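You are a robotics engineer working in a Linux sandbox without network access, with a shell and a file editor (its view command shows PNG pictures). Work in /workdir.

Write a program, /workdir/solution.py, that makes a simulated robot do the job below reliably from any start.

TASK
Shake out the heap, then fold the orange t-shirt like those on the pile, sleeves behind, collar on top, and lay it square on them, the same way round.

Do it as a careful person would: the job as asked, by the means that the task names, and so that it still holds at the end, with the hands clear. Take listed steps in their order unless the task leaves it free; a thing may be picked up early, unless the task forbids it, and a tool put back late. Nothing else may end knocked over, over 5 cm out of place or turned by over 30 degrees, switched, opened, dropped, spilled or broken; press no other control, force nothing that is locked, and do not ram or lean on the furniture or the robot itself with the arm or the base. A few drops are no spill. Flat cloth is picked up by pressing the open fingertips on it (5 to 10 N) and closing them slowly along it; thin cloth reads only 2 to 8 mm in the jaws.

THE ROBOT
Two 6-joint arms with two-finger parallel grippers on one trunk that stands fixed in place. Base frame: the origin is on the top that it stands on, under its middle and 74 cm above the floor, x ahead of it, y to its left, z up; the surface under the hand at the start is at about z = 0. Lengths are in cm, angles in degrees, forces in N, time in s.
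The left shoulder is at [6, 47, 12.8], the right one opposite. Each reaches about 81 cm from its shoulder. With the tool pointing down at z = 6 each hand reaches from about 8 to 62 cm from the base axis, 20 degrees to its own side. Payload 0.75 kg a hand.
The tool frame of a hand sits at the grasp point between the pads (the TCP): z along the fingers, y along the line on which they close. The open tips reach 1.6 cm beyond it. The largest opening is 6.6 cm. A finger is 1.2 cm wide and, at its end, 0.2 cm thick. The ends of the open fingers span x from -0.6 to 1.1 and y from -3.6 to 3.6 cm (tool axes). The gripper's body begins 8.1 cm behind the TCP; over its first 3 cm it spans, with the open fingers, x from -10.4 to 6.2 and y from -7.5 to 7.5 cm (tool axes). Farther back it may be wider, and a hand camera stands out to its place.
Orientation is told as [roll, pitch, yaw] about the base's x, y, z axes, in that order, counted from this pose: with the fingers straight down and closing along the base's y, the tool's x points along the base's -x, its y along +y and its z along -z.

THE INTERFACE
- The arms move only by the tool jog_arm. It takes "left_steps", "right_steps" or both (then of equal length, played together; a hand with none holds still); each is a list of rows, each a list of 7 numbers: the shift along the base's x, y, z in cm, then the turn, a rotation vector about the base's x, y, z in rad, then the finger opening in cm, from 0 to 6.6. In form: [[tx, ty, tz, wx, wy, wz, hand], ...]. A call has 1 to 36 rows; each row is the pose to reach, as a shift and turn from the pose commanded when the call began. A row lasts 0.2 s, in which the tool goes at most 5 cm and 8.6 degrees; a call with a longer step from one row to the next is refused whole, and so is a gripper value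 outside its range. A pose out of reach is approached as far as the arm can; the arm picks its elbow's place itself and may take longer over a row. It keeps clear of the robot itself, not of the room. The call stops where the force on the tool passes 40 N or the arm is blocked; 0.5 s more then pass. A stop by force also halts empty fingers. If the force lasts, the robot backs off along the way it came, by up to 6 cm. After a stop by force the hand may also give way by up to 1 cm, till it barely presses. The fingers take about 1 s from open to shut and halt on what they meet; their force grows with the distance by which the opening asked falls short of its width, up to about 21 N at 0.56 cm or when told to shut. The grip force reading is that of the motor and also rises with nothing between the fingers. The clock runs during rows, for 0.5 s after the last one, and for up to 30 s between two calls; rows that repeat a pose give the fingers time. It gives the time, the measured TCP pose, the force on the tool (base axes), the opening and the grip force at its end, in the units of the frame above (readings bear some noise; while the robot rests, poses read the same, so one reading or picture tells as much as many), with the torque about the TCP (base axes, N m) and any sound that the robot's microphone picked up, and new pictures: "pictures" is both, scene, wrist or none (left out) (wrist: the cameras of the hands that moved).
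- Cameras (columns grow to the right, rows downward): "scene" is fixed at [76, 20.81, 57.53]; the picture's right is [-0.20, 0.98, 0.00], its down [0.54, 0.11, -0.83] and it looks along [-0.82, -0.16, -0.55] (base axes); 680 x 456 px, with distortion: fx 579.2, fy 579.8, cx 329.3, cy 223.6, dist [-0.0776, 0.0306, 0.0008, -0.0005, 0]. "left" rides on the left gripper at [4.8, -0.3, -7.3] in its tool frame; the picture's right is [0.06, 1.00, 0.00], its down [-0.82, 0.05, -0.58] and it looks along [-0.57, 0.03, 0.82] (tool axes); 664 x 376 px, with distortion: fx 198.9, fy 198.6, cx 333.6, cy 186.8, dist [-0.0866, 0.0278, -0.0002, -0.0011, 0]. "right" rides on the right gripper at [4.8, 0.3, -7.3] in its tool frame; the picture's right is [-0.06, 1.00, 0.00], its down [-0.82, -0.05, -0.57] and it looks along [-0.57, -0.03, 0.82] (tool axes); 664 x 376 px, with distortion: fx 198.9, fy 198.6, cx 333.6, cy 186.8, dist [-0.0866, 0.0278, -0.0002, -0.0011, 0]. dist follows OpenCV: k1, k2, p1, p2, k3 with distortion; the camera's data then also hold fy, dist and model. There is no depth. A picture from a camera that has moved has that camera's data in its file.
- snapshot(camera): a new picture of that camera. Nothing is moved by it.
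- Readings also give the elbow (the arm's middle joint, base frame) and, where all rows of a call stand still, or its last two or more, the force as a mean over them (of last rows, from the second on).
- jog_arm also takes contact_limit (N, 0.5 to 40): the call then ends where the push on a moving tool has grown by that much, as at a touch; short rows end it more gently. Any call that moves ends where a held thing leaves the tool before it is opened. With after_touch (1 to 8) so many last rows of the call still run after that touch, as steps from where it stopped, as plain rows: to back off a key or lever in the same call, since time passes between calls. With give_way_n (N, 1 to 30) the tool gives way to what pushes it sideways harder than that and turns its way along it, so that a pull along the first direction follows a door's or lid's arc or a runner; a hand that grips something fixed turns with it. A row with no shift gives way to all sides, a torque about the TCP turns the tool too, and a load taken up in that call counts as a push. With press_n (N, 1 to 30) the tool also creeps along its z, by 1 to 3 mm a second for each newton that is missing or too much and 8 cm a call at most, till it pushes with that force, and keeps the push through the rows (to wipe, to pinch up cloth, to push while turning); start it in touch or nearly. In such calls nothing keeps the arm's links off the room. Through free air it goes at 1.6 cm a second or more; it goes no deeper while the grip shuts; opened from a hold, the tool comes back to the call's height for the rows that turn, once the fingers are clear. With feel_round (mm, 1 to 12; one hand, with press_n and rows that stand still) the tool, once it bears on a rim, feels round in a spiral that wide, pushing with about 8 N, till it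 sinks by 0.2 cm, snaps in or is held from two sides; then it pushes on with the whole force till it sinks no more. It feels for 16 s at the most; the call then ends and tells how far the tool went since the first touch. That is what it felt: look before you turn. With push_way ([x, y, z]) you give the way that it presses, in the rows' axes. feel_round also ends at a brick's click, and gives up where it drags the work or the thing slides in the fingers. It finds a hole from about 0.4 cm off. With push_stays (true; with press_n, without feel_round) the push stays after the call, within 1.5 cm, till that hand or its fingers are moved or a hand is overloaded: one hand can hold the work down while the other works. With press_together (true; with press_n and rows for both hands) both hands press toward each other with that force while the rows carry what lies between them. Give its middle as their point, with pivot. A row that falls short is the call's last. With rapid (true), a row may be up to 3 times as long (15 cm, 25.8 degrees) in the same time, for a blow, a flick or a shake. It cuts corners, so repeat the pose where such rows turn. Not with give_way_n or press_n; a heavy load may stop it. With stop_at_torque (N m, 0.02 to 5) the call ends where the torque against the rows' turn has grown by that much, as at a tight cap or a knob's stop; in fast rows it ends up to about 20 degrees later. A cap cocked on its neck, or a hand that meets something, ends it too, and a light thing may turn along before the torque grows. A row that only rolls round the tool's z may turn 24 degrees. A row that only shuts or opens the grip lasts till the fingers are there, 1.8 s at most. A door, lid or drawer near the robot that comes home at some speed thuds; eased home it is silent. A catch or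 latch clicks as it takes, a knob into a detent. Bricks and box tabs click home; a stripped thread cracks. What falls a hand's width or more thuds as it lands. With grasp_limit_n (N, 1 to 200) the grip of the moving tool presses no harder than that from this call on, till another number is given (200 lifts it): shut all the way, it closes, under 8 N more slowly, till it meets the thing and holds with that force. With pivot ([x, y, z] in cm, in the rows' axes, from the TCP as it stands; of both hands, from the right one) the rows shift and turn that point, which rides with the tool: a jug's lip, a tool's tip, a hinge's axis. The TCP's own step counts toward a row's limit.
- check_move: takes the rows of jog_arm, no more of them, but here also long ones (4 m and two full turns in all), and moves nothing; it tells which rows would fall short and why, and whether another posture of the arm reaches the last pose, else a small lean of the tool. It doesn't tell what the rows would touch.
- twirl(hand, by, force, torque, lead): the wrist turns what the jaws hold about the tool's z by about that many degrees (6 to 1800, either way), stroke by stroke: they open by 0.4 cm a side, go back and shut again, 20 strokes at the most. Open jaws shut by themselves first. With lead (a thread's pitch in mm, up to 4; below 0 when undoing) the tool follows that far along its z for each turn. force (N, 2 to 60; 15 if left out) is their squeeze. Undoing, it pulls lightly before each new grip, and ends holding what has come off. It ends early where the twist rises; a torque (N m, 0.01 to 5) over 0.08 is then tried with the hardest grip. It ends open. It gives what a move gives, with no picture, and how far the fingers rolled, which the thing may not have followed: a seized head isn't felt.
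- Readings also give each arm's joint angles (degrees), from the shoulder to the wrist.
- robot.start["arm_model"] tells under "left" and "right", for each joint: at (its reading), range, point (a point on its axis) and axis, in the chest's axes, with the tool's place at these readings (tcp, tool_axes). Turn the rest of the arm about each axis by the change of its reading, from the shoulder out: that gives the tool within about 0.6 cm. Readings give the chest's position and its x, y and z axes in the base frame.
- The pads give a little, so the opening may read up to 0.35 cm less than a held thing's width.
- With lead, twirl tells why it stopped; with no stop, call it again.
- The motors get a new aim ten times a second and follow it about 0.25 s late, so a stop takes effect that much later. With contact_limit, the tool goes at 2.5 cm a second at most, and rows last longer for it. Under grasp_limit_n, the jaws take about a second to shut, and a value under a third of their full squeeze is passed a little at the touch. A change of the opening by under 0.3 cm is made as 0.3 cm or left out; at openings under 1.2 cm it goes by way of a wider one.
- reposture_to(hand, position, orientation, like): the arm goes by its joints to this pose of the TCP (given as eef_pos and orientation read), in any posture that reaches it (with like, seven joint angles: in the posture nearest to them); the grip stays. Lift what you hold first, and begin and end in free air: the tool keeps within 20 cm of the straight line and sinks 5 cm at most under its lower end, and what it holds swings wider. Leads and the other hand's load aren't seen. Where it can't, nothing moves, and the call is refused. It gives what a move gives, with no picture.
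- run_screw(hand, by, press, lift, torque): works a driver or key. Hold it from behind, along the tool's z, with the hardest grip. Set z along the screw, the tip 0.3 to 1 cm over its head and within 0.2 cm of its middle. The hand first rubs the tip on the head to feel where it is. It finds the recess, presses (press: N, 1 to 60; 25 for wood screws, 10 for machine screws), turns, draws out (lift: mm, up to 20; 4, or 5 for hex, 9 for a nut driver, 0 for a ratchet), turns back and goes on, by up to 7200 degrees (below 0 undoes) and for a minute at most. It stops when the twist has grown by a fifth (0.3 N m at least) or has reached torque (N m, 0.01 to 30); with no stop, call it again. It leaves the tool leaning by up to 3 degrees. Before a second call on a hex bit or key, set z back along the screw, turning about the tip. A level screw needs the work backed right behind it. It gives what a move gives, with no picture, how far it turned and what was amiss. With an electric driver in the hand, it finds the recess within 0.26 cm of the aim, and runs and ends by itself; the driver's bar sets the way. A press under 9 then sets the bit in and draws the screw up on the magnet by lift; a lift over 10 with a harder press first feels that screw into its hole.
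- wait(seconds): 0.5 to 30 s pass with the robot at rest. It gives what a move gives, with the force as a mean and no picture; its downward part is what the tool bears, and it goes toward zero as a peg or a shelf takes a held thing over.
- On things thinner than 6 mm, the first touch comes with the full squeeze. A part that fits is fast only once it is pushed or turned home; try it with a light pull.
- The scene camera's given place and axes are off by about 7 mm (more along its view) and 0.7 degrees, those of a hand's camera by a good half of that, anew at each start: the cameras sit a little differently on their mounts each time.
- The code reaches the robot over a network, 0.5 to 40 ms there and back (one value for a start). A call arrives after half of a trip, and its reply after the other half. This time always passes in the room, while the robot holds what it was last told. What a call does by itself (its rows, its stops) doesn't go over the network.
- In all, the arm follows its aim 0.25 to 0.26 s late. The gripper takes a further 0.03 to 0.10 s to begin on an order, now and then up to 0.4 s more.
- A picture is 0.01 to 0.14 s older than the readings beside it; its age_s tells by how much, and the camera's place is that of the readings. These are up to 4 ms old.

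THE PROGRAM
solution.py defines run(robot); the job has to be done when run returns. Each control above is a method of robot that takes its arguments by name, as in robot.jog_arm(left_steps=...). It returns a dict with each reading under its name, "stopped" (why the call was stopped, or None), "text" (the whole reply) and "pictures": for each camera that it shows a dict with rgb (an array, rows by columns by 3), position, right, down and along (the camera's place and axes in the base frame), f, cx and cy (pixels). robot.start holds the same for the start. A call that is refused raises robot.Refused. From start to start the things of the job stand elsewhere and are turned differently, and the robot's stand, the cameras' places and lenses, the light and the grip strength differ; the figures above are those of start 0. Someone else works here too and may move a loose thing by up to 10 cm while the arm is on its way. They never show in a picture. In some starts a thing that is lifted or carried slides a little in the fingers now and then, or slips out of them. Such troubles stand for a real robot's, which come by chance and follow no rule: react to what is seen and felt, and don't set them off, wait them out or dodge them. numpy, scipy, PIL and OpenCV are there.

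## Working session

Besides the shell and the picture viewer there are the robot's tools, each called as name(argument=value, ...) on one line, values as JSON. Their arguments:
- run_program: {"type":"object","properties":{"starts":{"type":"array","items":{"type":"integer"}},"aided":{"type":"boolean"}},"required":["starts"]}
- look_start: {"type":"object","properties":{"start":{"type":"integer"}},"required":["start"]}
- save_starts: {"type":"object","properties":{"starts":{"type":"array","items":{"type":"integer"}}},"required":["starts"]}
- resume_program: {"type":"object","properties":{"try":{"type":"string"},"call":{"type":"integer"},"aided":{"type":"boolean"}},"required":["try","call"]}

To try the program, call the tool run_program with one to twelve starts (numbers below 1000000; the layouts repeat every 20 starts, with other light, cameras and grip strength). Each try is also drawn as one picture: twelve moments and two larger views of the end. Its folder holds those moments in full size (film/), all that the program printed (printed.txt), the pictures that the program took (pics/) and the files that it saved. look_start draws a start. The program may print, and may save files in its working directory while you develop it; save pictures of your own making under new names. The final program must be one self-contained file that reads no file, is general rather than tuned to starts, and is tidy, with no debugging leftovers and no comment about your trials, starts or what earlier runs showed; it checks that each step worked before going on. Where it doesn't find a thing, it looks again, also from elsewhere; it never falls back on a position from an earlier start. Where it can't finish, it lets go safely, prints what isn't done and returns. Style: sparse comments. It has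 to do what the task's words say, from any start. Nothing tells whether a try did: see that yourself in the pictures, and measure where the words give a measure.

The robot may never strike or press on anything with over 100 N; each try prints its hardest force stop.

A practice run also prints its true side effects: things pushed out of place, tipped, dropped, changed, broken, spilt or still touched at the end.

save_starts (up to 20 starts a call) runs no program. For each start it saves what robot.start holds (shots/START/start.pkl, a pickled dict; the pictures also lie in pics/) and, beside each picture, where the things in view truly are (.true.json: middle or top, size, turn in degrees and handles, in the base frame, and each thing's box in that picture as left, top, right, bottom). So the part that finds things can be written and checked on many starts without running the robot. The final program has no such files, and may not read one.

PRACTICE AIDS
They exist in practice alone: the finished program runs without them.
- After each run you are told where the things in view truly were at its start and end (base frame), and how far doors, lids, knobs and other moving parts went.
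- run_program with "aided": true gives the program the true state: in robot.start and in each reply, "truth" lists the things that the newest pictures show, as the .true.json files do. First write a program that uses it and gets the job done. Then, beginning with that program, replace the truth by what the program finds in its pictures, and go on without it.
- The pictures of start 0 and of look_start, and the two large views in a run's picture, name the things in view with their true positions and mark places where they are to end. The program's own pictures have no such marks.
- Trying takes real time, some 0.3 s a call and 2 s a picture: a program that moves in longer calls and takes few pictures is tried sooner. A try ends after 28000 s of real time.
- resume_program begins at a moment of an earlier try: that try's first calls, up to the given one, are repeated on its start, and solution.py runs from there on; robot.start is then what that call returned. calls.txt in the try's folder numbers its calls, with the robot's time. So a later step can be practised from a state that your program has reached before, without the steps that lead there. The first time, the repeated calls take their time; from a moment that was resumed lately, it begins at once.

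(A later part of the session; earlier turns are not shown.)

View /workdir/v/all_scene.png

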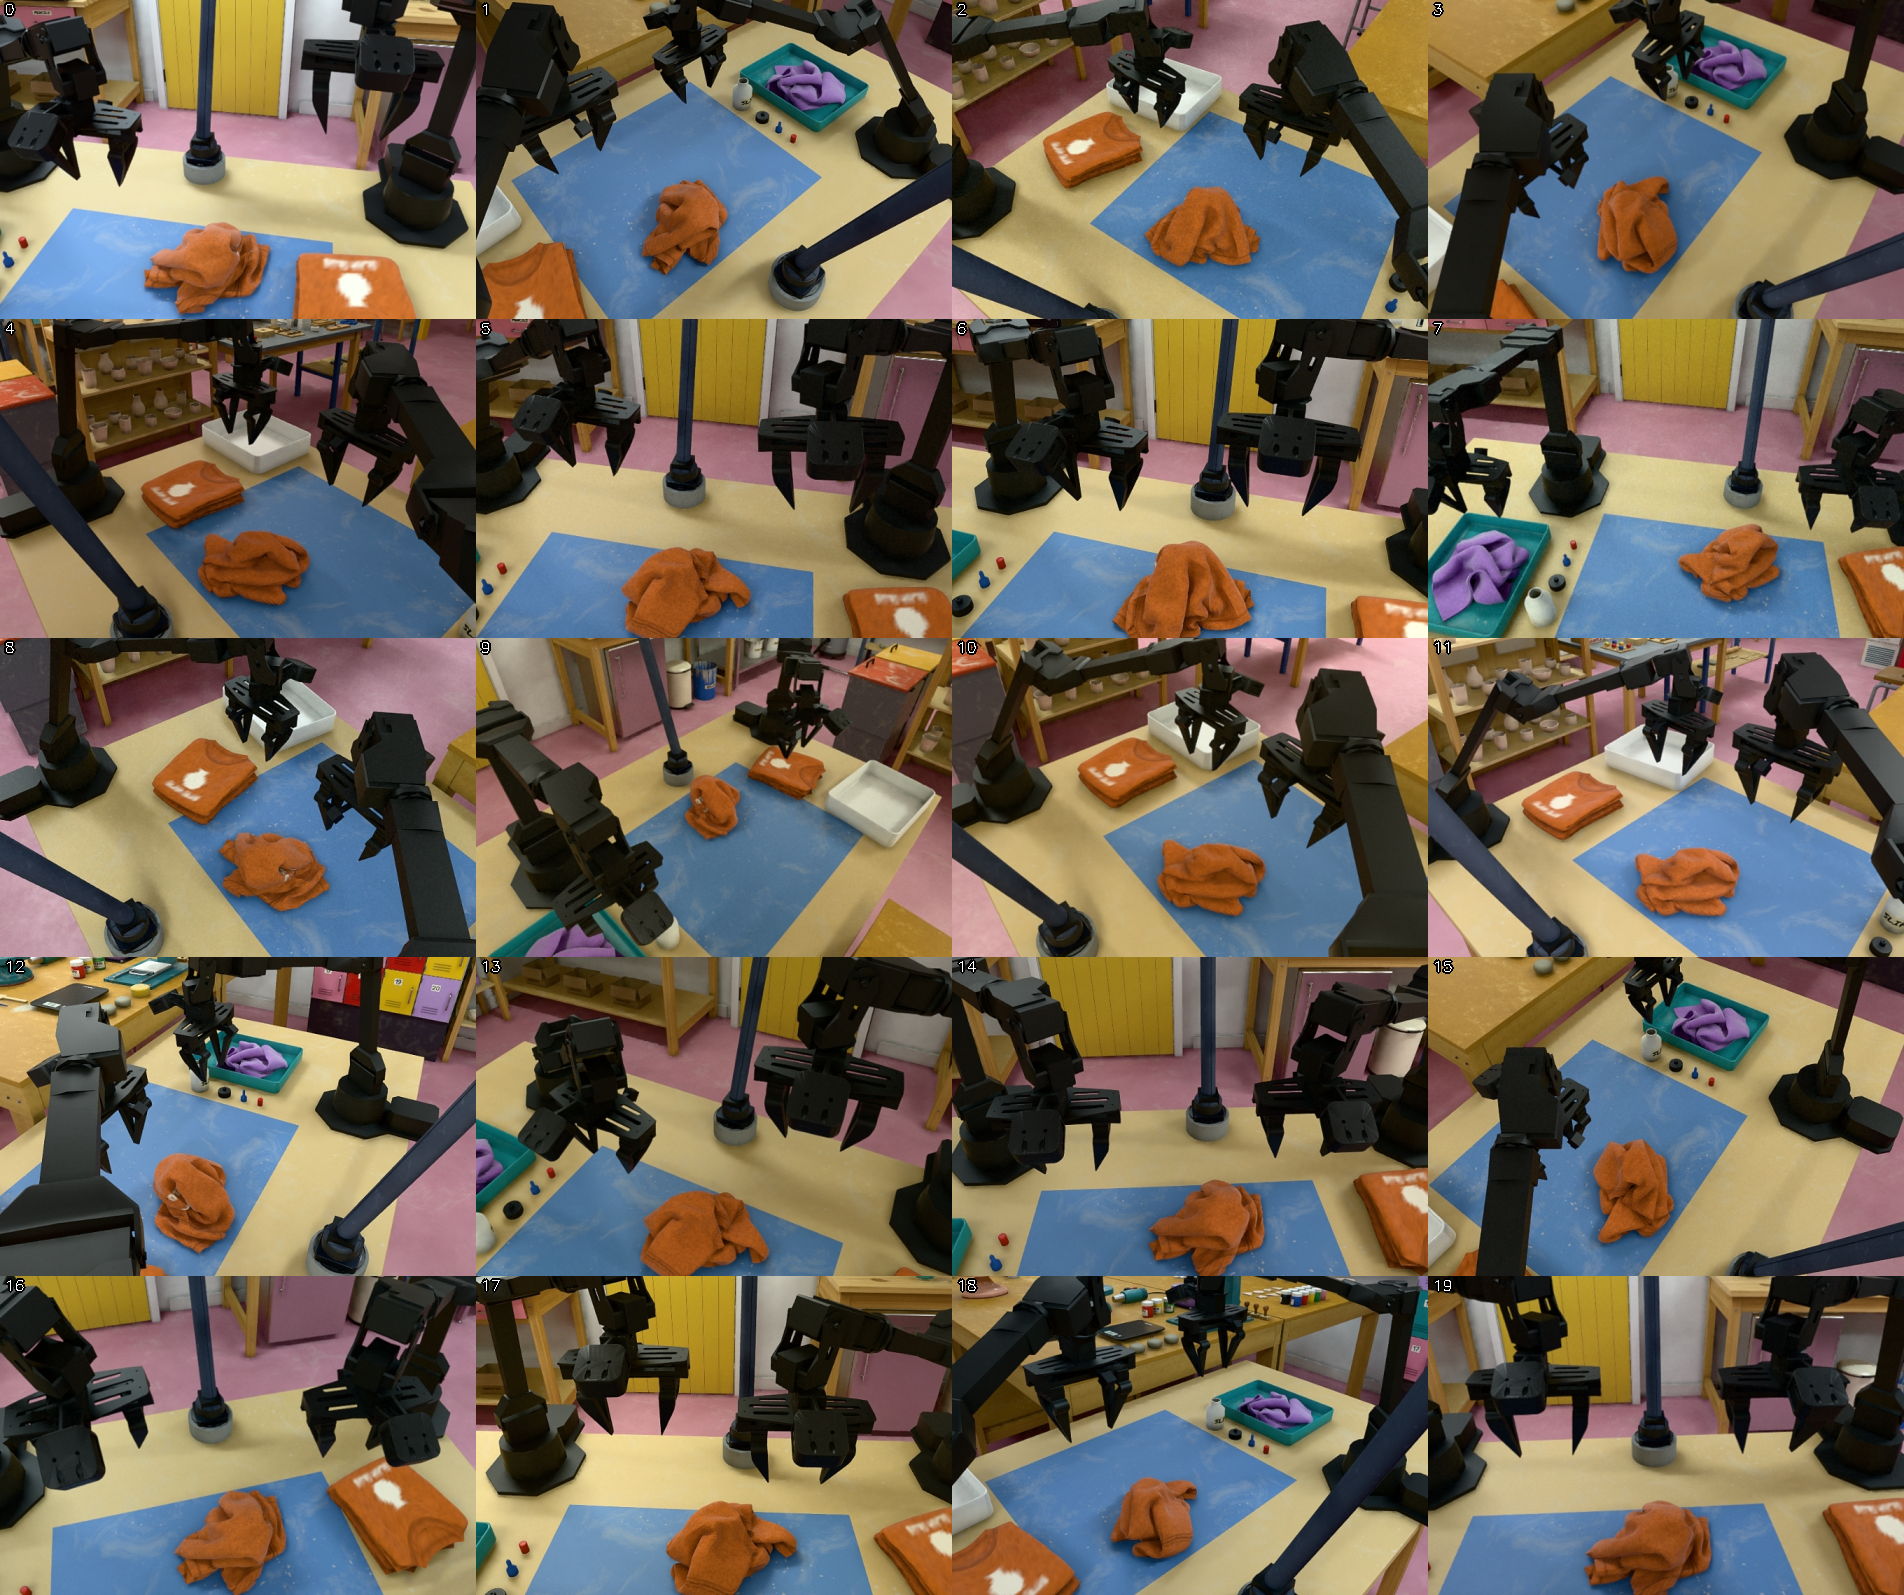

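View /workdir/v/all_left.png

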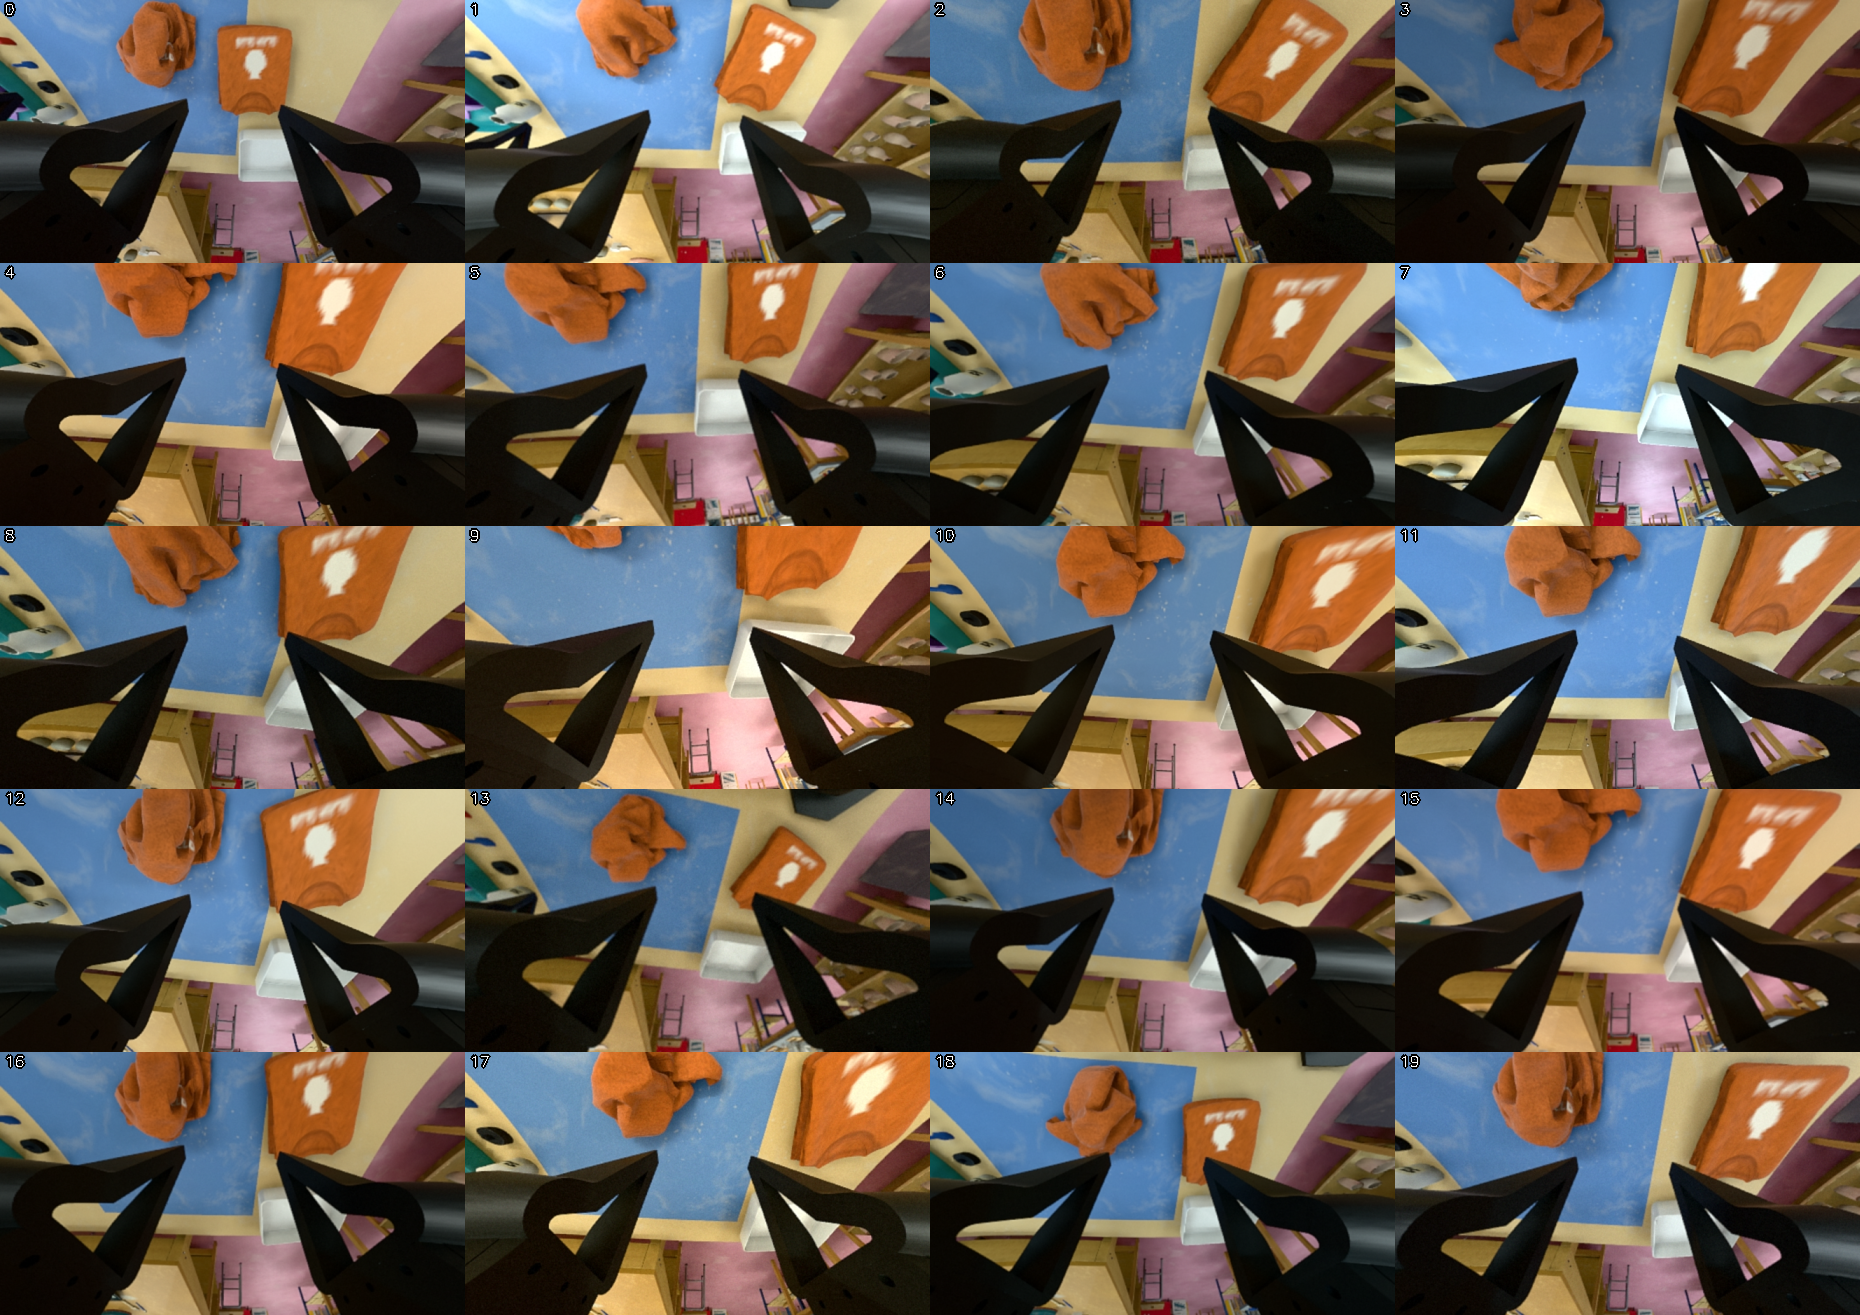

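```bash
cd /workdir; python3 -c "
import pickle,json,glob
import numpy as np
for i in range(20):
    d=pickle.load(open(f'shots/{i}/start.pkl','rb'))
    th={}
    for f in glob.glob(f'shots/{i}/pics/*.true.json'):
        for t in json.load(open(f))['things']:
            t.pop('box',None); th[(t['name'],tuple(t['centre']))]=t
    print('==',i,'L',d['left_eef_pos'],d['left_orientation'],'R',d['right_eef_pos'],d['right_orientation'],'scene',d['pictures']['scene']['position'],d['pictures']['scene']['f'],d['pictures']['left']['f'],d['pictures']['left']['rgb'].shape, d['arm_model']['left']['point'][1], d['chest position'])
    for k,t in sorted(th.items()):
        if k[0]=='orange t-shirt': print('  ',{a:b for a,b in t.items() if a not in('name','corners')})
        elif 'folded' in k[0] or i<2 or 'bottle' in k[0]: print('  ',t['name'],t['centre'],t.get('size'),t.get('yaw'))
"
```

```text
== 0 L [30.77, 28.38, 32.65] [0.5, 0.6, -0.1] R [34.74, -6.21, 23.54] [-0.8, 0.5, 0.2] scene [76.   20.81 57.53] 579.2 198.9 (376, 664, 3) [6.0, 47.0, 0.0] [-0.0, 0.01, 12.82]
   folded orange t-shirt [34.8, 32.9, 3.1] [18.9, 22.9, 2.1] -85.0
   folded orange t-shirt [35.0, 32.3, 1.0] [18.9, 22.9, 2.1] -88.0
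   nozzle cap [30.2, -28.8, 1.0] [1.5, 1.5, 2.0] -90.0
   {'centre': [29.5, 8.0, 3.2], 'top_z': 10.9, 'own_corners': [[22.5, 7.8, 0.2], [28.6, 7.9, 0.2], [32.5, -1.6, 0.1], [23.8, 16.0, 0.5]], 'lies_open': 0.19, 'neck': [37.9, 8.2, 0.3]}
   slip trailer bottle [48.5, -28.8, 4.2] [5.2, 5.2, 8.4] -90.0
   trailer lid [40.8, -28.8, 1.3] [3.5, 3.5, 2.5] -90.0
   trailer nozzle [35.0, -28.8, 1.7] [1.8, 1.8, 3.4] -90.0
== 1 L [27.11, 22.76, 32.01] [0.5, 0.5, -0.2] R [34.92, -5.63, 23.53] [-0.8, 0.5, 0.2] scene [-14.25  33.9   74.64] 579.2 198.9 (376, 664, 3) [6.0, 47.0, 0.0] [-0.0, -0.01, 12.81]
   folded orange t-shirt [29.1, 38.7, 1.0] [18.9, 22.9, 2.1] -106.0
   folded orange t-shirt [29.5, 39.7, 3.1] [18.9, 22.9, 2.1] -104.0
   nozzle cap [25.2, -28.8, 1.0] [1.5, 1.5, 2.0] -90.0
   {'centre': [23.5, 7.0, 3.2], 'top_z': 10.9, 'own_corners': [[30.5, 7.2, 0.2], [24.4, 7.1, 0.2], [20.5, 16.6, 0.1], [29.2, -1.1, 0.5]], 'lies_open': 0.19, 'neck': [15.1, 6.8, 0.3]}
   slip trailer bottle [43.5, -28.8, 4.2] [5.2, 5.2, 8.4] -90.0
   trailer lid [35.8, -28.8, 1.3] [3.5, 3.5, 2.5] -90.0
   trailer nozzle [30.0, -28.8, 1.7] [1.8, 1.8, 3.4] -90.0
== 2 L [32.53, 13.59, 23.63] [0.7, 0.5, -0.3] R [32.15, -14.55, 26.92] [-0.6, 0.5, 0.4] scene [-13.46 -27.68  70.18] 579.2 198.9 (376, 664, 3) [6.0, 47.0, 0.0] [-0.01, 0.0, 12.79]
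   folded orange t-shirt [34.8, 34.6, 1.0] [18.9, 22.9, 2.1] -113.0
   folded orange t-shirt [35.4, 35.0, 3.1] [18.9, 22.9, 2.1] -110.0
   {'centre': [29.5, -2.0, 3.2], 'top_z': 10.9, 'own_corners': [[22.5, -2.2, 0.2], [28.6, -2.1, 0.2], [32.5, -11.6, 0.1], [23.8, 6.0, 0.5]], 'lies_open': 0.19, 'neck': [37.9, -1.8, 0.3]}
   slip trailer bottle [48.5, -38.8, 4.2] [5.2, 5.2, 8.4] -90.0
== 3 L [33.08, 12.18, 23.54] [0.8, 0.6, -0.3] R [31.26, -16.29, 26.31] [-0.4, 0.5, 0.3] scene [-1.38 29.21 73.53] 579.2 198.9 (376, 664, 3) [6.0, 47.0, 0.0] [0.01, 0.01, 12.8]
   folded orange t-shirt [32.5, 31.4, 1.0] [18.9, 22.9, 2.1] -99.0
   folded orange t-shirt [32.7, 32.8, 3.1] [18.9, 22.9, 2.1] -96.0
   {'centre': [28.8, -0.8, 3.2], 'top_z': 10.2, 'own_corners': [[29.7, 2.5, 0.1], [31.0, -3.3, 0.2], [30.9, -12.8, 0.1], [23.6, 3.8, 0.1]], 'lies_open': 0.19, 'neck': [29.8, -2.5, 5.5]}
   slip trailer bottle [48.5, -38.8, 4.2] [5.2, 5.2, 8.4] -90.0
== 4 L [32.18, 14.46, 23.57] [0.8, 0.6, -0.3] R [33.14, -11.97, 23.58] [-0.8, 0.5, 0.3] scene [-14.7  -42.93  58.58] 579.2 198.9 (376, 664, 3) [6.0, 47.0, 0.0] [0.0, -0.01, 12.78]
   folded orange t-shirt [29.6, 30.7, 3.1] [18.9, 22.9, 2.1] -87.0
   folded orange t-shirt [29.7, 30.0, 1.0] [18.9, 22.9, 2.1] -90.0
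   {'centre': [24.2, 0.8, 3.2], 'top_z': 10.2, 'own_corners': [[23.3, -2.5, 0.1], [22.0, 3.3, 0.2], [22.1, 12.8, 0.1], [29.4, -3.8, 0.1]], 'lies_open': 0.19, 'neck': [23.2, 2.5, 5.5]}
   slip trailer bottle [43.5, -33.8, 4.2] [5.2, 5.2, 8.4] -90.0
== 5 L [32.37, 26.48, 29.65] [0.5, 0.5, -0.2] R [28.39, -5.23, 27.65] [-0.8, 0.5, 0.2] scene [72.32 19.87 60.59] 579.2 198.9 (376, 664, 3) [6.0, 47.0, 0.0] [0.0, 0.01, 12.78]
   folded orange t-shirt [32.6, 45.7, 3.1] [18.9, 22.9, 2.1] -79.0
   folded orange t-shirt [32.8, 45.5, 1.0] [18.9, 22.9, 2.1] -81.0
   {'centre': [29.2, 5.8, 3.2], 'top_z': 10.2, 'own_corners': [[28.3, 2.5, 0.1], [27.0, 8.3, 0.2], [27.1, 17.8, 0.1], [34.4, 1.2, 0.1]], 'lies_open': 0.19, 'neck': [28.2, 7.5, 5.5]}
   slip trailer bottle [48.5, -28.8, 4.2] [5.2, 5.2, 8.4] -90.0
== 6 L [32.01, 14.78, 26.18] [0.7, 0.5, -0.2] R [34.13, -9.01, 23.57] [-0.7, 0.5, 0.2] scene [72.67 14.95 53.24] 579.2 198.9 (376, 664, 3) [6.0, 47.0, 0.0] [-0.0, 0.01, 12.8]
   folded orange t-shirt [31.6, 38.4, 3.1] [18.9, 22.9, 2.1] -85.0
   folded orange t-shirt [31.8, 37.8, 1.0] [18.9, 22.9, 2.1] -88.0
   {'centre': [28.5, 2.0, 3.2], 'top_z': 10.9, 'own_corners': [[35.5, 2.2, 0.2], [29.4, 2.1, 0.2], [25.5, 11.6, 0.1], [34.2, -6.1, 0.5]], 'lies_open': 0.19, 'neck': [20.1, 1.8, 0.3]}
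   slip trailer bottle [48.5, -33.8, 4.2] [5.2, 5.2, 8.4] -90.0
== 7 L [33.05, 12.37, 26.13] [0.8, 0.6, -0.3] R [39.62, -47.02, 25.56] [-0.1, 0.8, 0.2] scene [80.23 -8.75 72.21] 552.9 198.9 (376, 664, 3) [6.0, 47.0, 0.0] [-0.0, -0.01, 12.81]
   folded orange t-shirt [26.7, 33.8, 3.1] [18.9, 22.9, 2.1] -73.0
   folded orange t-shirt [27.0, 33.4, 1.0] [18.9, 22.9, 2.1] -75.0
   {'centre': [23.8, -0.8, 3.2], 'top_z': 10.2, 'own_corners': [[24.7, 2.5, 0.1], [26.0, -3.3, 0.2], [25.9, -12.8, 0.1], [18.6, 3.8, 0.1]], 'lies_open': 0.19, 'neck': [24.8, -2.5, 5.5]}
   slip trailer bottle [43.5, -38.8, 4.2] [5.2, 5.2, 8.4] -90.0
== 8 L [33.89, 9.74, 23.49] [0.8, 0.5, -0.3] R [31.78, -15.17, 23.58] [-0.7, 0.6, 0.3] scene [ -3.3  -34.11  72.66] 579.2 198.9 (376, 664, 3) [6.0, 47.0, 0.0] [0.02, -0.01, 12.81]
   folded orange t-shirt [32.2, 26.0, 3.1] [18.9, 22.9, 2.1] -71.0
   folded orange t-shirt [32.5, 25.5, 1.0] [18.9, 22.9, 2.1] -74.0
   {'centre': [28.5, -3.0, 3.2], 'top_z': 10.9, 'own_corners': [[35.5, -2.8, 0.2], [29.4, -2.9, 0.2], [25.5, 6.6, 0.1], [34.2, -11.1, 0.5]], 'lies_open': 0.19, 'neck': [20.1, -3.2, 0.3]}
   slip trailer bottle [48.5, -38.8, 4.2] [5.2, 5.2, 8.4] -90.0
== 9 L [34.18, 8.7, 23.55] [0.8, 0.6, -0.3] R [39.56, -47.07, 23.13] [-0.1, 0.8, 0.2] scene [ 66.89 -56.65  71.13] 480.3 198.9 (376, 664, 3) [6.0, 47.0, 0.0] [0.02, 0.0, 12.79]
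   folded orange t-shirt [25.5, 26.5, 3.1] [18.9, 22.9, 2.1] -78.0
   folded orange t-shirt [25.7, 26.3, 1.0] [18.9, 22.9, 2.1] -80.0
   {'centre': [18.5, -3.0, 3.2], 'top_z': 10.9, 'own_corners': [[25.5, -2.8, 0.2], [19.4, -2.9, 0.2], [15.5, 6.6, 0.1], [24.2, -11.0, 0.5]], 'lies_open': 0.19, 'neck': [10.1, -3.2, 0.3]}
   slip trailer bottle [38.5, -38.8, 4.2] [5.2, 5.2, 8.4] -90.0
== 10 L [34.75, 5.9, 23.48] [0.7, 0.6, -0.4] R [30.25, -18.25, 27.67] [-0.5, 0.4, 0.3] scene [ -7.32 -40.24  68.64] 579.2 198.9 (376, 664, 3) [6.0, 47.0, 0.0] [0.0, -0.02, 12.78]
   folded orange t-shirt [34.6, 35.4, 3.1] [18.9, 22.9, 2.1] -83.0
   folded orange t-shirt [34.8, 35.0, 1.0] [18.9, 22.9, 2.1] -86.0
   {'centre': [29.2, -4.2, 3.2], 'top_z': 10.2, 'own_corners': [[28.3, -7.5, 0.1], [27.0, -1.7, 0.2], [27.1, 7.8, 0.1], [34.4, -8.8, 0.1]], 'lies_open': 0.19, 'neck': [28.2, -2.5, 5.5]}
   slip trailer bottle [48.5, -38.8, 4.2] [5.2, 5.2, 8.4] -90.0
== 11 L [34.76, 5.66, 23.44] [0.9, 0.6, -0.4] R [30.16, -18.36, 27.78] [-0.5, 0.5, 0.3] scene [-17.19 -38.85  62.42] 579.2 198.9 (376, 664, 3) [6.0, 47.0, 0.0] [0.0, 0.01, 12.8]
   folded orange t-shirt [30.9, 35.6, 3.1] [18.9, 22.9, 2.1] -85.0
   folded orange t-shirt [31.1, 35.0, 1.0] [18.9, 22.9, 2.1] -88.0
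   {'centre': [29.2, -4.2, 3.2], 'top_z': 10.2, 'own_corners': [[28.3, -7.5, 0.1], [27.0, -1.7, 0.2], [27.1, 7.8, 0.1], [34.4, -8.8, 0.1]], 'lies_open': 0.19, 'neck': [28.2, -2.5, 5.5]}
   slip trailer bottle [48.5, -38.8, 4.2] [5.2, 5.2, 8.4] -90.0
== 12 L [33.26, 11.74, 23.6] [0.7, 0.6, -0.2] R [31.97, -14.91, 23.63] [-0.7, 0.6, 0.2] scene [-0.15 42.9  63.46] 579.2 198.9 (376, 664, 3) [6.0, 47.0, 0.0] [0.01, -0.02, 12.81]
   folded orange t-shirt [31.8, 26.6, 3.1] [18.9, 22.9, 2.1] -68.0
   folded orange t-shirt [32.1, 25.8, 1.0] [18.9, 22.9, 2.1] -71.0
   {'centre': [29.5, -2.0, 3.2], 'top_z': 10.9, 'own_corners': [[22.5, -2.2, 0.2], [28.6, -2.1, 0.2], [32.5, -11.6, 0.1], [23.8, 6.0, 0.5]], 'lies_open': 0.19, 'neck': [37.9, -1.8, 0.3]}
   slip trailer bottle [48.5, -38.8, 4.2] [5.2, 5.2, 8.4] -90.0
== 13 L [27.57, 22.22, 31.93] [0.6, 0.5, -0.2] R [35.12, -4.06, 23.47] [-0.7, 0.6, 0.3] scene [64.51 27.19 64.82] 579.2 198.9 (376, 664, 3) [6.0, 47.0, 0.0] [-0.01, 0.0, 12.79]
   folded orange t-shirt [32.1, 44.1, 1.0] [18.9, 22.9, 2.1] -110.0
   folded orange t-shirt [32.5, 44.8, 3.1] [18.9, 22.9, 2.1] -107.0
   {'centre': [29.2, 5.8, 3.2], 'top_z': 10.2, 'own_corners': [[28.3, 2.5, 0.1], [27.0, 8.3, 0.2], [27.1, 17.8, 0.1], [34.4, 1.2, 0.1]], 'lies_open': 0.19, 'neck': [28.2, 7.5, 5.5]}
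   slip trailer bottle [48.5, -28.8, 4.2] [5.2, 5.2, 8.4] -90.0
== 14 L [34.1, 8.82, 23.5] [0.8, 0.5, -0.3] R [35.12, -22.52, 23.72] [-0.5, 0.6, 0.3] scene [72.89 -8.4  60.42] 579.2 198.9 (376, 664, 3) [6.0, 47.0, 0.0] [0.0, 0.01, 12.79]
   folded orange t-shirt [30.4, 36.0, 1.0] [18.9, 22.9, 2.1] -91.0
   folded orange t-shirt [30.5, 36.8, 3.1] [18.9, 22.9, 2.1] -88.0
   {'centre': [29.5, -2.0, 3.2], 'top_z': 10.9, 'own_corners': [[22.5, -2.2, 0.2], [28.6, -2.1, 0.2], [32.5, -11.6, 0.1], [23.8, 6.0, 0.5]], 'lies_open': 0.19, 'neck': [37.9, -1.8, 0.3]}
   slip trailer bottle [48.5, -38.8, 4.2] [5.2, 5.2, 8.4] -90.0
== 15 L [34.47, 7.48, 23.48] [0.8, 0.5, -0.4] R [41.63, -31.22, 23.61] [-0.4, 0.8, 0.0] scene [ 2.77 25.64 77.52] 579.2 198.9 (376, 664, 3) [6.0, 47.0, 0.0] [0.0, 0.0, 12.79]
   folded orange t-shirt [35.0, 29.1, 1.0] [18.9, 22.9, 2.1] -94.0
   folded orange t-shirt [35.2, 30.2, 3.1] [18.9, 22.9, 2.1] -92.0
   {'centre': [29.2, -4.2, 3.2], 'top_z': 10.2, 'own_corners': [[28.3, -7.5, 0.1], [27.0, -1.7, 0.2], [27.1, 7.8, 0.1], [34.4, -8.8, 0.1]], 'lies_open': 0.19, 'neck': [28.2, -2.5, 5.5]}
   slip trailer bottle [48.5, -38.8, 4.2] [5.2, 5.2, 8.4] -90.0
== 16 L [33.05, 12.31, 27.19] [0.6, 0.5, -0.3] R [30.22, -18.53, 30.31] [-0.6, 0.3, 0.2] scene [ 62.85 -12.07  69.1 ] 579.2 198.9 (376, 664, 3) [6.0, 47.0, 0.0] [-0.0, -0.01, 12.79]
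   folded orange t-shirt [31.9, 29.7, 3.1] [18.9, 22.9, 2.1] -75.0
   folded orange t-shirt [32.2, 29.5, 1.0] [18.9, 22.9, 2.1] -78.0
   {'centre': [29.5, -2.0, 3.2], 'top_z': 10.9, 'own_corners': [[22.5, -2.2, 0.2], [28.6, -2.1, 0.2], [32.5, -11.6, 0.1], [23.8, 6.0, 0.5]], 'lies_open': 0.19, 'neck': [37.9, -1.8, 0.3]}
   slip trailer bottle [48.5, -38.8, 4.2] [5.2, 5.2, 8.4] -90.0
== 17 L [34.75, 5.55, 23.44] [0.8, 0.7, -0.4] R [31.71, -15.56, 27.79] [-0.7, 0.4, 0.2] scene [74.21 -1.65 54.67] 579.2 198.9 (376, 664, 3) [6.0, 47.0, 0.0] [0.01, -0.0, 12.8]
   folded orange t-shirt [31.5, 34.9, 3.1] [18.9, 22.9, 2.1] -68.0
   folded orange t-shirt [31.7, 34.2, 1.0] [18.9, 22.9, 2.1] -71.0
   {'centre': [29.2, -4.2, 3.2], 'top_z': 10.2, 'own_corners': [[28.3, -7.5, 0.1], [27.0, -1.7, 0.2], [27.1, 7.8, 0.1], [34.4, -8.8, 0.1]], 'lies_open': 0.19, 'neck': [28.2, -2.5, 5.5]}
   slip trailer bottle [48.5, -38.8, 4.2] [5.2, 5.2, 8.4] -90.0
== 18 L [26.49, 11.54, 28.79] [0.8, 0.4, -0.2] R [30.57, -17.7, 29.64] [-0.6, 0.5, 0.3] scene [-20.18  36.68  57.74] 579.2 198.9 (376, 664, 3) [6.0, 47.0, 0.0] [0.02, 0.0, 12.81]
   folded orange t-shirt [34.8, 28.5, 3.1] [18.9, 22.9, 2.1] -79.0
   folded orange t-shirt [35.0, 28.3, 1.0] [18.9, 22.9, 2.1] -81.0
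   {'centre': [28.8, -0.8, 3.2], 'top_z': 10.2, 'own_corners': [[29.7, 2.5, 0.1], [31.0, -3.3, 0.2], [30.9, -12.8, 0.1], [23.6, 3.8, 0.1]], 'lies_open': 0.19, 'neck': [29.8, -2.5, 5.5]}
   slip trailer bottle [48.5, -38.8, 4.2] [5.2, 5.2, 8.4] -90.0
== 19 L [32.77, 13.04, 23.61] [0.7, 0.6, -0.3] R [31.22, -16.47, 23.69] [-0.6, 0.5, 0.3] scene [75.34 -5.15 52.02] 579.2 198.9 (376, 664, 3) [6.0, 47.0, 0.0] [-0.02, 0.01, 12.81]
   folded orange t-shirt [33.3, 37.7, 1.0] [18.9, 22.9, 2.1] -92.0
   folded orange t-shirt [33.4, 38.6, 3.1] [18.9, 22.9, 2.1] -90.0
   {'centre': [29.5, -2.0, 3.2], 'top_z': 10.9, 'own_corners': [[22.5, -2.2, 0.2], [28.6, -2.1, 0.2], [32.5, -11.6, 0.1], [23.8, 6.0, 0.5]], 'lies_open': 0.19, 'neck': [37.9, -1.8, 0.3]}
   slip trailer bottle [48.5, -38.8, 4.2] [5.2, 5.2, 8.4] -90.0
```

View /workdir/v/all_right.png

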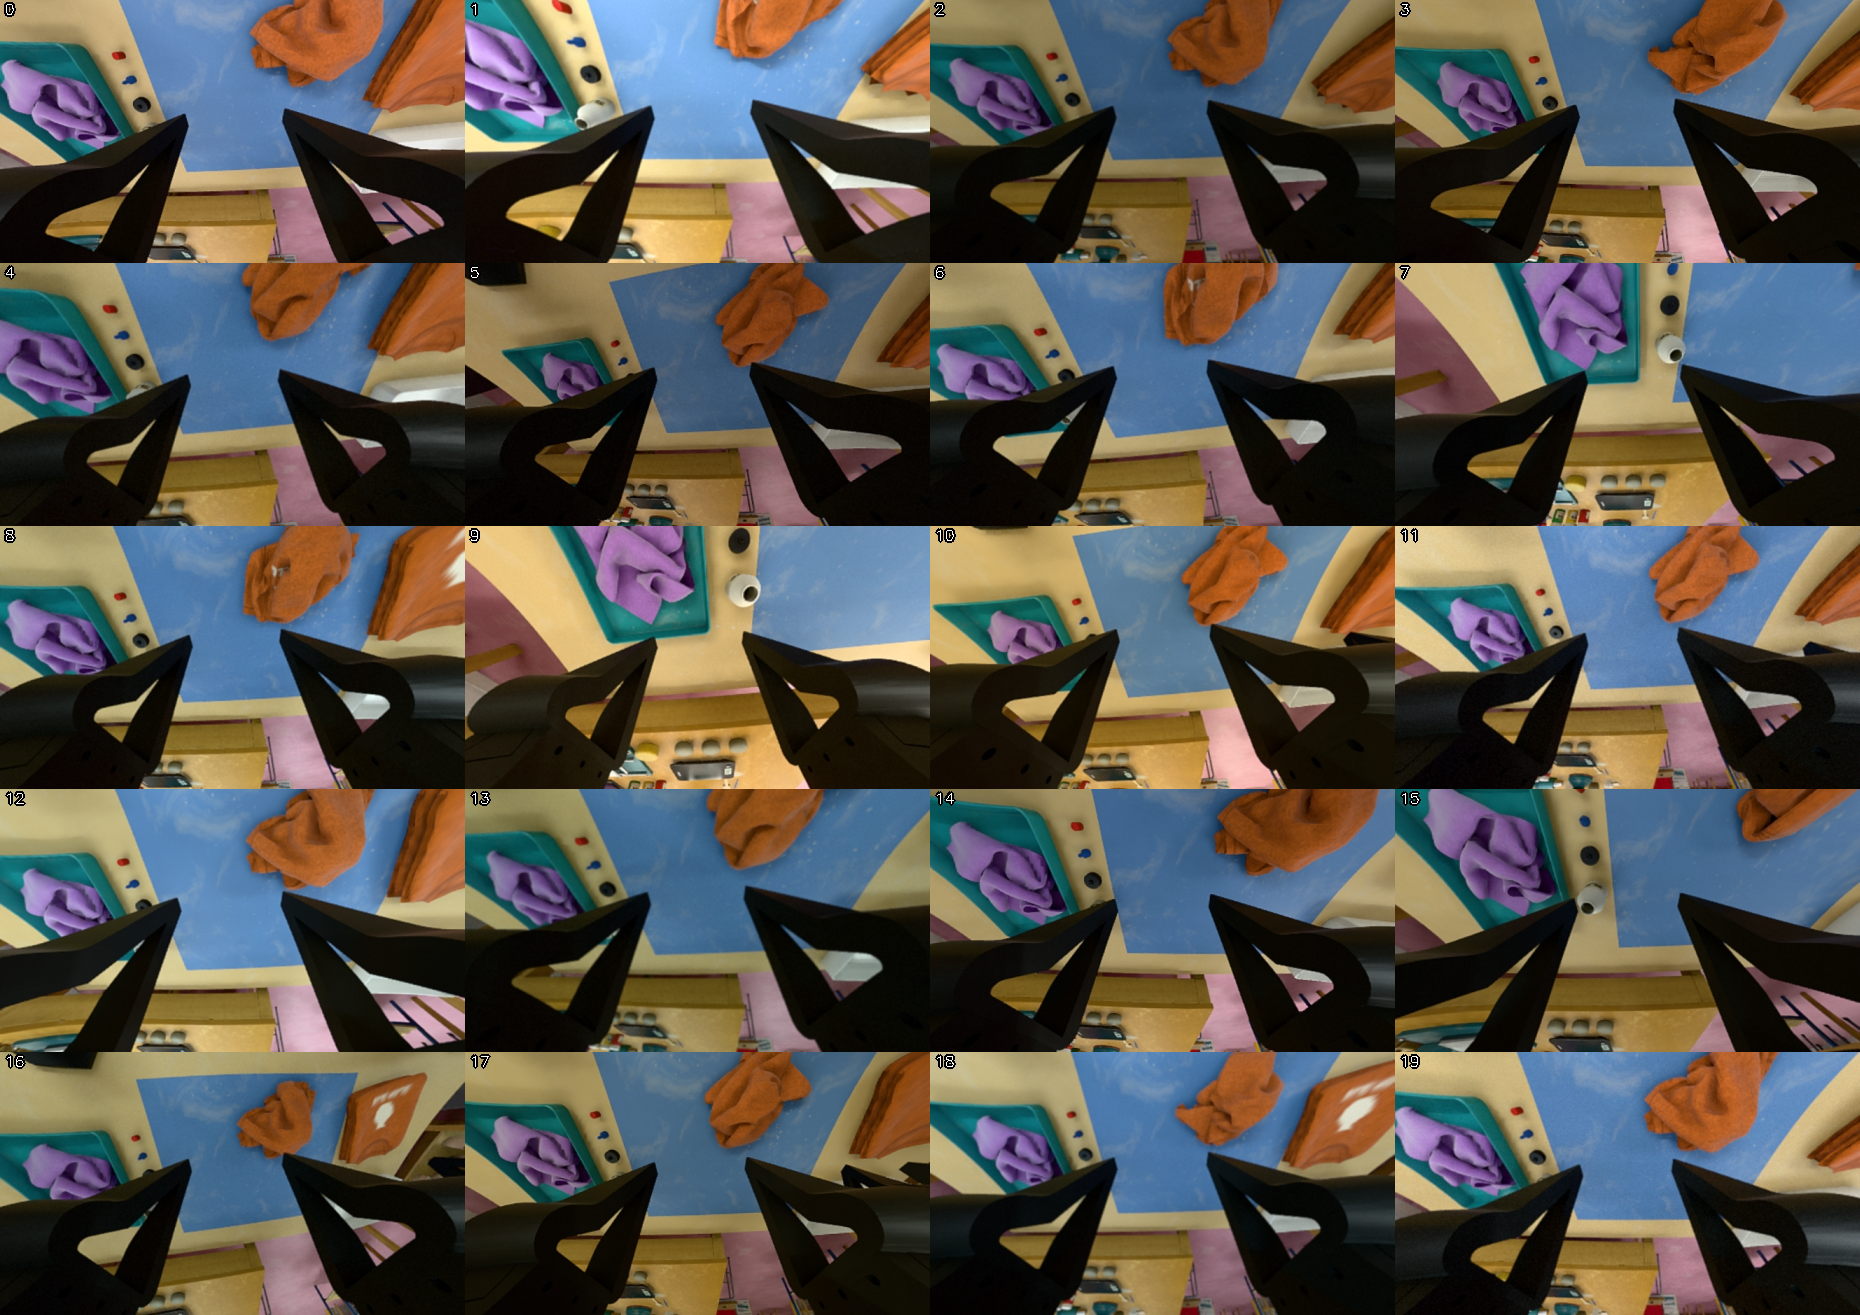

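```bash
cd /workdir; mkdir -p dev; cat > dev/lib0.py <<'E'
import time, pickle
import numpy as np, cv2
from scipy.spatial.transform import Rotation as Rot

R0 = np.diag([-1.0, 1.0, -1.0])
SH = {'left': np.array([6, 47, 12.8]), 'right': np.array([6, -47, 12.8])}

def rpy(r, p, y):
    return Rot.from_euler('xyz', [r, p, y], degrees=True).as_matrix() @ R0

def ypr(yaw, pitch=0, spin=0):
    """tool leaned (pitch>0: fingers point outward along yaw), then spun about its own axis"""
    return (Rot.from_euler('z', yaw, degrees=True) * Rot.from_euler('y', -pitch, degrees=True) * Rot.from_euler('z', spin, degrees=True)).as_matrix() @ R0

class Bot:
    def __init__(s, robot):
        s.r = robot; s.last = robot.start; s.n = 0; s.t0 = time.time()
        s.w = {h: min(6.6, max(0, s.last[h + '_gripper_width'])) for h in SH}
        for h in SH:
            if s.w[h] < 2: s.w[h] = 0
        s.log = []
    def pos(s, h): return np.array(s.last[h + '_eef_pos'], float)
    def rot(s, h): return rpy(*s.last[h + '_orientation'])
    def take(s, res, tag=''):
        s.last = res
        s.log.append({k: v for k, v in res.items() if k != 'pictures'})
        print('[%s] t=%.1f real=%.0f' % (tag, res['t'], time.time() - s.t0), 'stopped', res['stopped'])
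        for h in SH:
            print('    ', h[0], res[h + '_eef_pos'], res[h + '_orientation'], 'F', res[h + '_ft_force'], 'w', res[h + '_gripper_width'], res[h + '_finger_force'])
        return res
    def rows(s, h, way):
        p0, r0 = s.pos(h), s.rot(h)
        return [list(p - p0) + list(Rot.from_matrix(r @ r0.T).as_rotvec()) + [w] for p, r, w in way]
    def go(s, left=None, right=None, step=4.0, turn=8.0, tag='go', hold=0, **kw):
        tg = {h: t for h, t in (('left', left), ('right', right)) if t is not None}
        n = 1; D = {}
        for h, t in tg.items():
            p = s.pos(h) if t[0] is None else np.array(t[0], float)
            r = s.rot(h) if len(t) < 2 or t[1] is None else t[1]
            if len(t) > 2 and t[2] is not None: s.w[h] = t[2]
            dp = p - s.pos(h); dr = Rot.from_matrix(r @ s.rot(h).T).as_rotvec()
            D[h] = np.r_[dp, dr]
            n = max(n, int(np.ceil(np.linalg.norm(dp) / step)), int(np.ceil(np.degrees(np.linalg.norm(dr)) / turn)))
        done = 0
        while done < n:
            m = min(36 - hold, n - done)
            a = {h + '_steps': [[float(x) for x in D[h] * (min(i + 1, m)) / n] + [float(s.w[h])] for i in range(m + hold)] for h in D}
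            res = s.take(s.r.jog_arm(**a, **kw), tag); done += m
            if res['stopped']: break
        return res
    def snap(s, cam, tag=''):
        res = s.r.snapshot(camera=cam)
        p = res['pictures'][cam]
        p = dict(p); p['cam'] = cam; p['state'] = {k: v for k, v in s.last.items() if k != 'pictures'}; p['truth'] = res.get('truth')
        name = 's%02d_%s_%s' % (s.n, cam, tag); s.n += 1
        pickle.dump(p, open(name + '.pkl', 'wb')); cv2.imwrite(name + '.png', p['rgb'][..., ::-1])
        if res.get('truth'):
            tr = res['truth']; tr = tr['things'] if isinstance(tr, dict) else tr
            for t in tr:
                if t['name'] == 'orange t-shirt': print('   TRUTH', {k: v for k, v in t.items() if k not in ('name', 'box', 'corners')})
        print('  snap', name, 'real=%.0f' % (time.time() - s.t0), list(res.keys())[:6])
        return p
    def truth(s, res=None):
        tr = (res or s.last).get('truth') or []
        return tr['things'] if isinstance(tr, dict) else tr
E
cat > dev/e1.py <<'E'
def run(robot):
    b = Bot(robot)
    print(robot.start['truth'])
    sh = [t for t in b.truth() if t['name'] == 'orange t-shirt'][0]
    c = np.array(sh['centre'])
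    b.go(left=([35, 22, 42], ypr(0, -35), 0), right=([30, -25, 42], ypr(0, -35), 6.6))
    print(b.last['text'])
    b.snap('left', 'top'); b.snap('right', 'top'); b.snap('scene')
    b.go(left=([c[0], c[1], 18], ypr(0, 0), 6.6), right=([30, -30, 30], ypr(90, 60), 6.6))
    b.go(left=([c[0], c[1], 6], ypr(0, 0), 6.6), step=2)
    b.snap('left', 'pre')
    b.go(left=(None, None, 0))
    b.snap('left', 'shut')
    b.go(left=([35, 5, 45], ypr(-55, 45), 0))
    b.snap('right', 'hang'); b.snap('scene')
    b.go(left=([35, 5, 60], ypr(-55, 80), 0))
    b.snap('right', 'hang'); b.snap('scene');b.snap('left')
    print(b.last['text'])
E
cat dev/lib0.py dev/e1.py > solution.py
```

```text
(no output)
```

run_program(starts=[2], aided=true)

```text
start 2: the program ran to its end; ended at 17 s after 16 calls; force stops 0; side effects: club shirt is still touched; picture: runs/002_start2/film.png
truly, at the start (base frame, cm): orange t-shirt middle [29.5, -2.0, 3.2], its own corners (two of the hem, then the upper outer ends) [[22.5, -2.2, 0.2], [28.6, -2.1, 0.2], [32.5, -11.6, 0.1], [23.8, 6.0, 0.5]], the middle of its top edge [37.9, -1.8, 0.3], 19% lying open; folded orange t-shirt middle [35.4, 35.0, 3.1], turned -110.0 degrees; folded orange t-shirt middle [34.8, 34.6, 1.0], turned -113.0 degrees; nozzle cap middle [30.2, -38.8, 1.0], turned -90.0 degrees; trailer nozzle middle [35.0, -38.8, 1.7], turned -90.0 degrees; trailer lid middle [40.8, -38.8, 1.3], turned -90.0 degrees; slip trailer bottle middle [48.5, -38.8, 4.2], turned -90.0 degrees; shirt basket middle [64.1, 34.2, 3.0], turned -88.0 degrees
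truly, at the end (base frame, cm): orange t-shirt middle [37.2, 0.8, 53.3], its own corners (two of the hem, then the upper outer ends) [[30.6, 0.2, 44.3], [35.1, -0.1, 52.0], [40.1, -7.5, 49.2], [38.2, 5.2, 34.9]], the middle of its top edge [46.2, -2.4, 48.8], 12% lying open; trailer nozzle middle [35.0, -38.8, 1.7], turned -90.0 degrees; trailer lid middle [40.8, -38.8, 1.3], turned -90.0 degrees; slip trailer bottle middle [48.5, -38.8, 4.2], turned -90.0 degrees; teal tray middle [42.0, -56.5, 2.0], turned 0.0 degrees
ruth', 'pictures']
[go] t=14.9 real=47 stopped None
     l [35.44, 4.73, 45.29] [-1.2, -44.4, -54.3] F [-2.9, 5.9, -7.7] w 0.69 10.2
     r [29.88, -30.01, 30.31] [0.8, -60.0, 90.1] F [0.3, 0.0, 1.2] w 6.6 0.0
   TRUTH {'centre': [37.2, 2.7, 38.1], 'top_z': 50.3, 'own_corners': [[30.5, 2.9, 30.0], [35.1, 2.8, 36.3], [39.5, -4.9, 31.8], [37.4, 10.6, 21.0]], 'lies_open': 0.13, 'neck': [46.1, 0.1, 32.7]}
  snap s05_right_hang real=49 ['stopped', 'text', 'taken', 'truth', 'pictures']
   TRUTH {'centre': [37.1, 2.7, 38.1], 'top_z': 50.3, 'own_corners': [[30.4, 2.9, 30.1], [35.0, 2.7, 36.3], [39.4, -4.9, 31.8], [37.8, 10.7, 21.0]], 'lies_open': 0.13, 'neck': [46.0, 0.3, 32.6]}
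  snap s06_scene_ real=50 ['stopped', 'text', 'taken', 'truth', 'pictures']
[go] t=16.7 real=57 stopped None
     l [35.44, 4.1, 59.05] [0.8, -78.8, -56.1] F [4.2, -5.2, 4.3] w 0.69 9.6
     r [29.88, -30.02, 30.29] [0.9, -60.0, 90.0] F [0.3, 0.7, 1.0] w 6.6 0.1
   TRUTH {'centre': [37.3, 0.9, 53.3], 'top_z': 66.0, 'own_corners': [[30.8, 0.7, 44.2], [35.1, 0.0, 52.0], [40.1, -7.3, 49.1], [39.2, 5.2, 34.9]], 'lies_open': 0.12, 'neck': [46.4, -2.3, 49.0]}
  snap s07_right_hang real=59 ['stopped', 'text', 'taken', 'truth', 'pictures']
   TRUTH {'centre': [37.2, 0.8, 53.3], 'top_z': 66.0, 'own_corners': [[30.7, 0.6, 44.2], [35.1, 0.0, 52.0], [40.0, -7.4, 49.1], [38.7, 5.3, 34.9]], 'lies_open': 0.12, 'neck': [46.2, -2.4, 48.8]}
  snap s08_scene_ real=60 ['stopped', 'text', 'taken', 'truth', 'pictures']
   TRUTH {'centre': [37.2, 0.8, 53.3], 'top_z': 66.0, 'own_corners': [[30.7, 0.3, 44.3], [35.1, -0.1, 52.0], [40.1, -7.4, 49.2], [38.3, 5.3, 34.9]], 'lies_open': 0.12, 'neck': [46.1, -2.4, 48.8]}
  snap s09_left_ real=61 ['stopped', 'text', 'taken', 'truth', 'pictures']
t: 16.7
left_eef_pos: [35.44, 4.1, 59.05]
left_orientation: [0.8, -78.8, -56.1]
left_ft_force: [4.2, -5.2, 4.3]
left_torque: [0.11, 0.09, 0.01]
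left_gripper_width: 0.69
left_finger_force: 9.6
left_joint angles: [55.7, 12.0, 0.0, 30.7, -0.5, 58.5, 0.1]
left_elbow: [12.81, 37.0, 40.9]
right_eef_pos: [29.88, -30.02, 30.29]
right_orientation: [0.9, -60.0, 90.0]
right_ft_force: [0.3, 0.7, 1.0]
right_torque: [-0.05, -0.07, -0.08]
right_gripper_width: 6.6
right_finger_force: 0.1
right_joint angles: [-0.8, -22.0, 0.0, 116.9, 60.0, 89.1, -94.7]
right_elbow: [0.3, -46.91, 42.89]
left joints allow a turn about the tool's z of: [170.0, -170.0]
chest position: [-0.01, 0.0, 12.79]
chest axes: [[1.0, 0.0, 0.0], [0.0, 1.0, 0.0], [0.0, 0.0, 1.0]]
```

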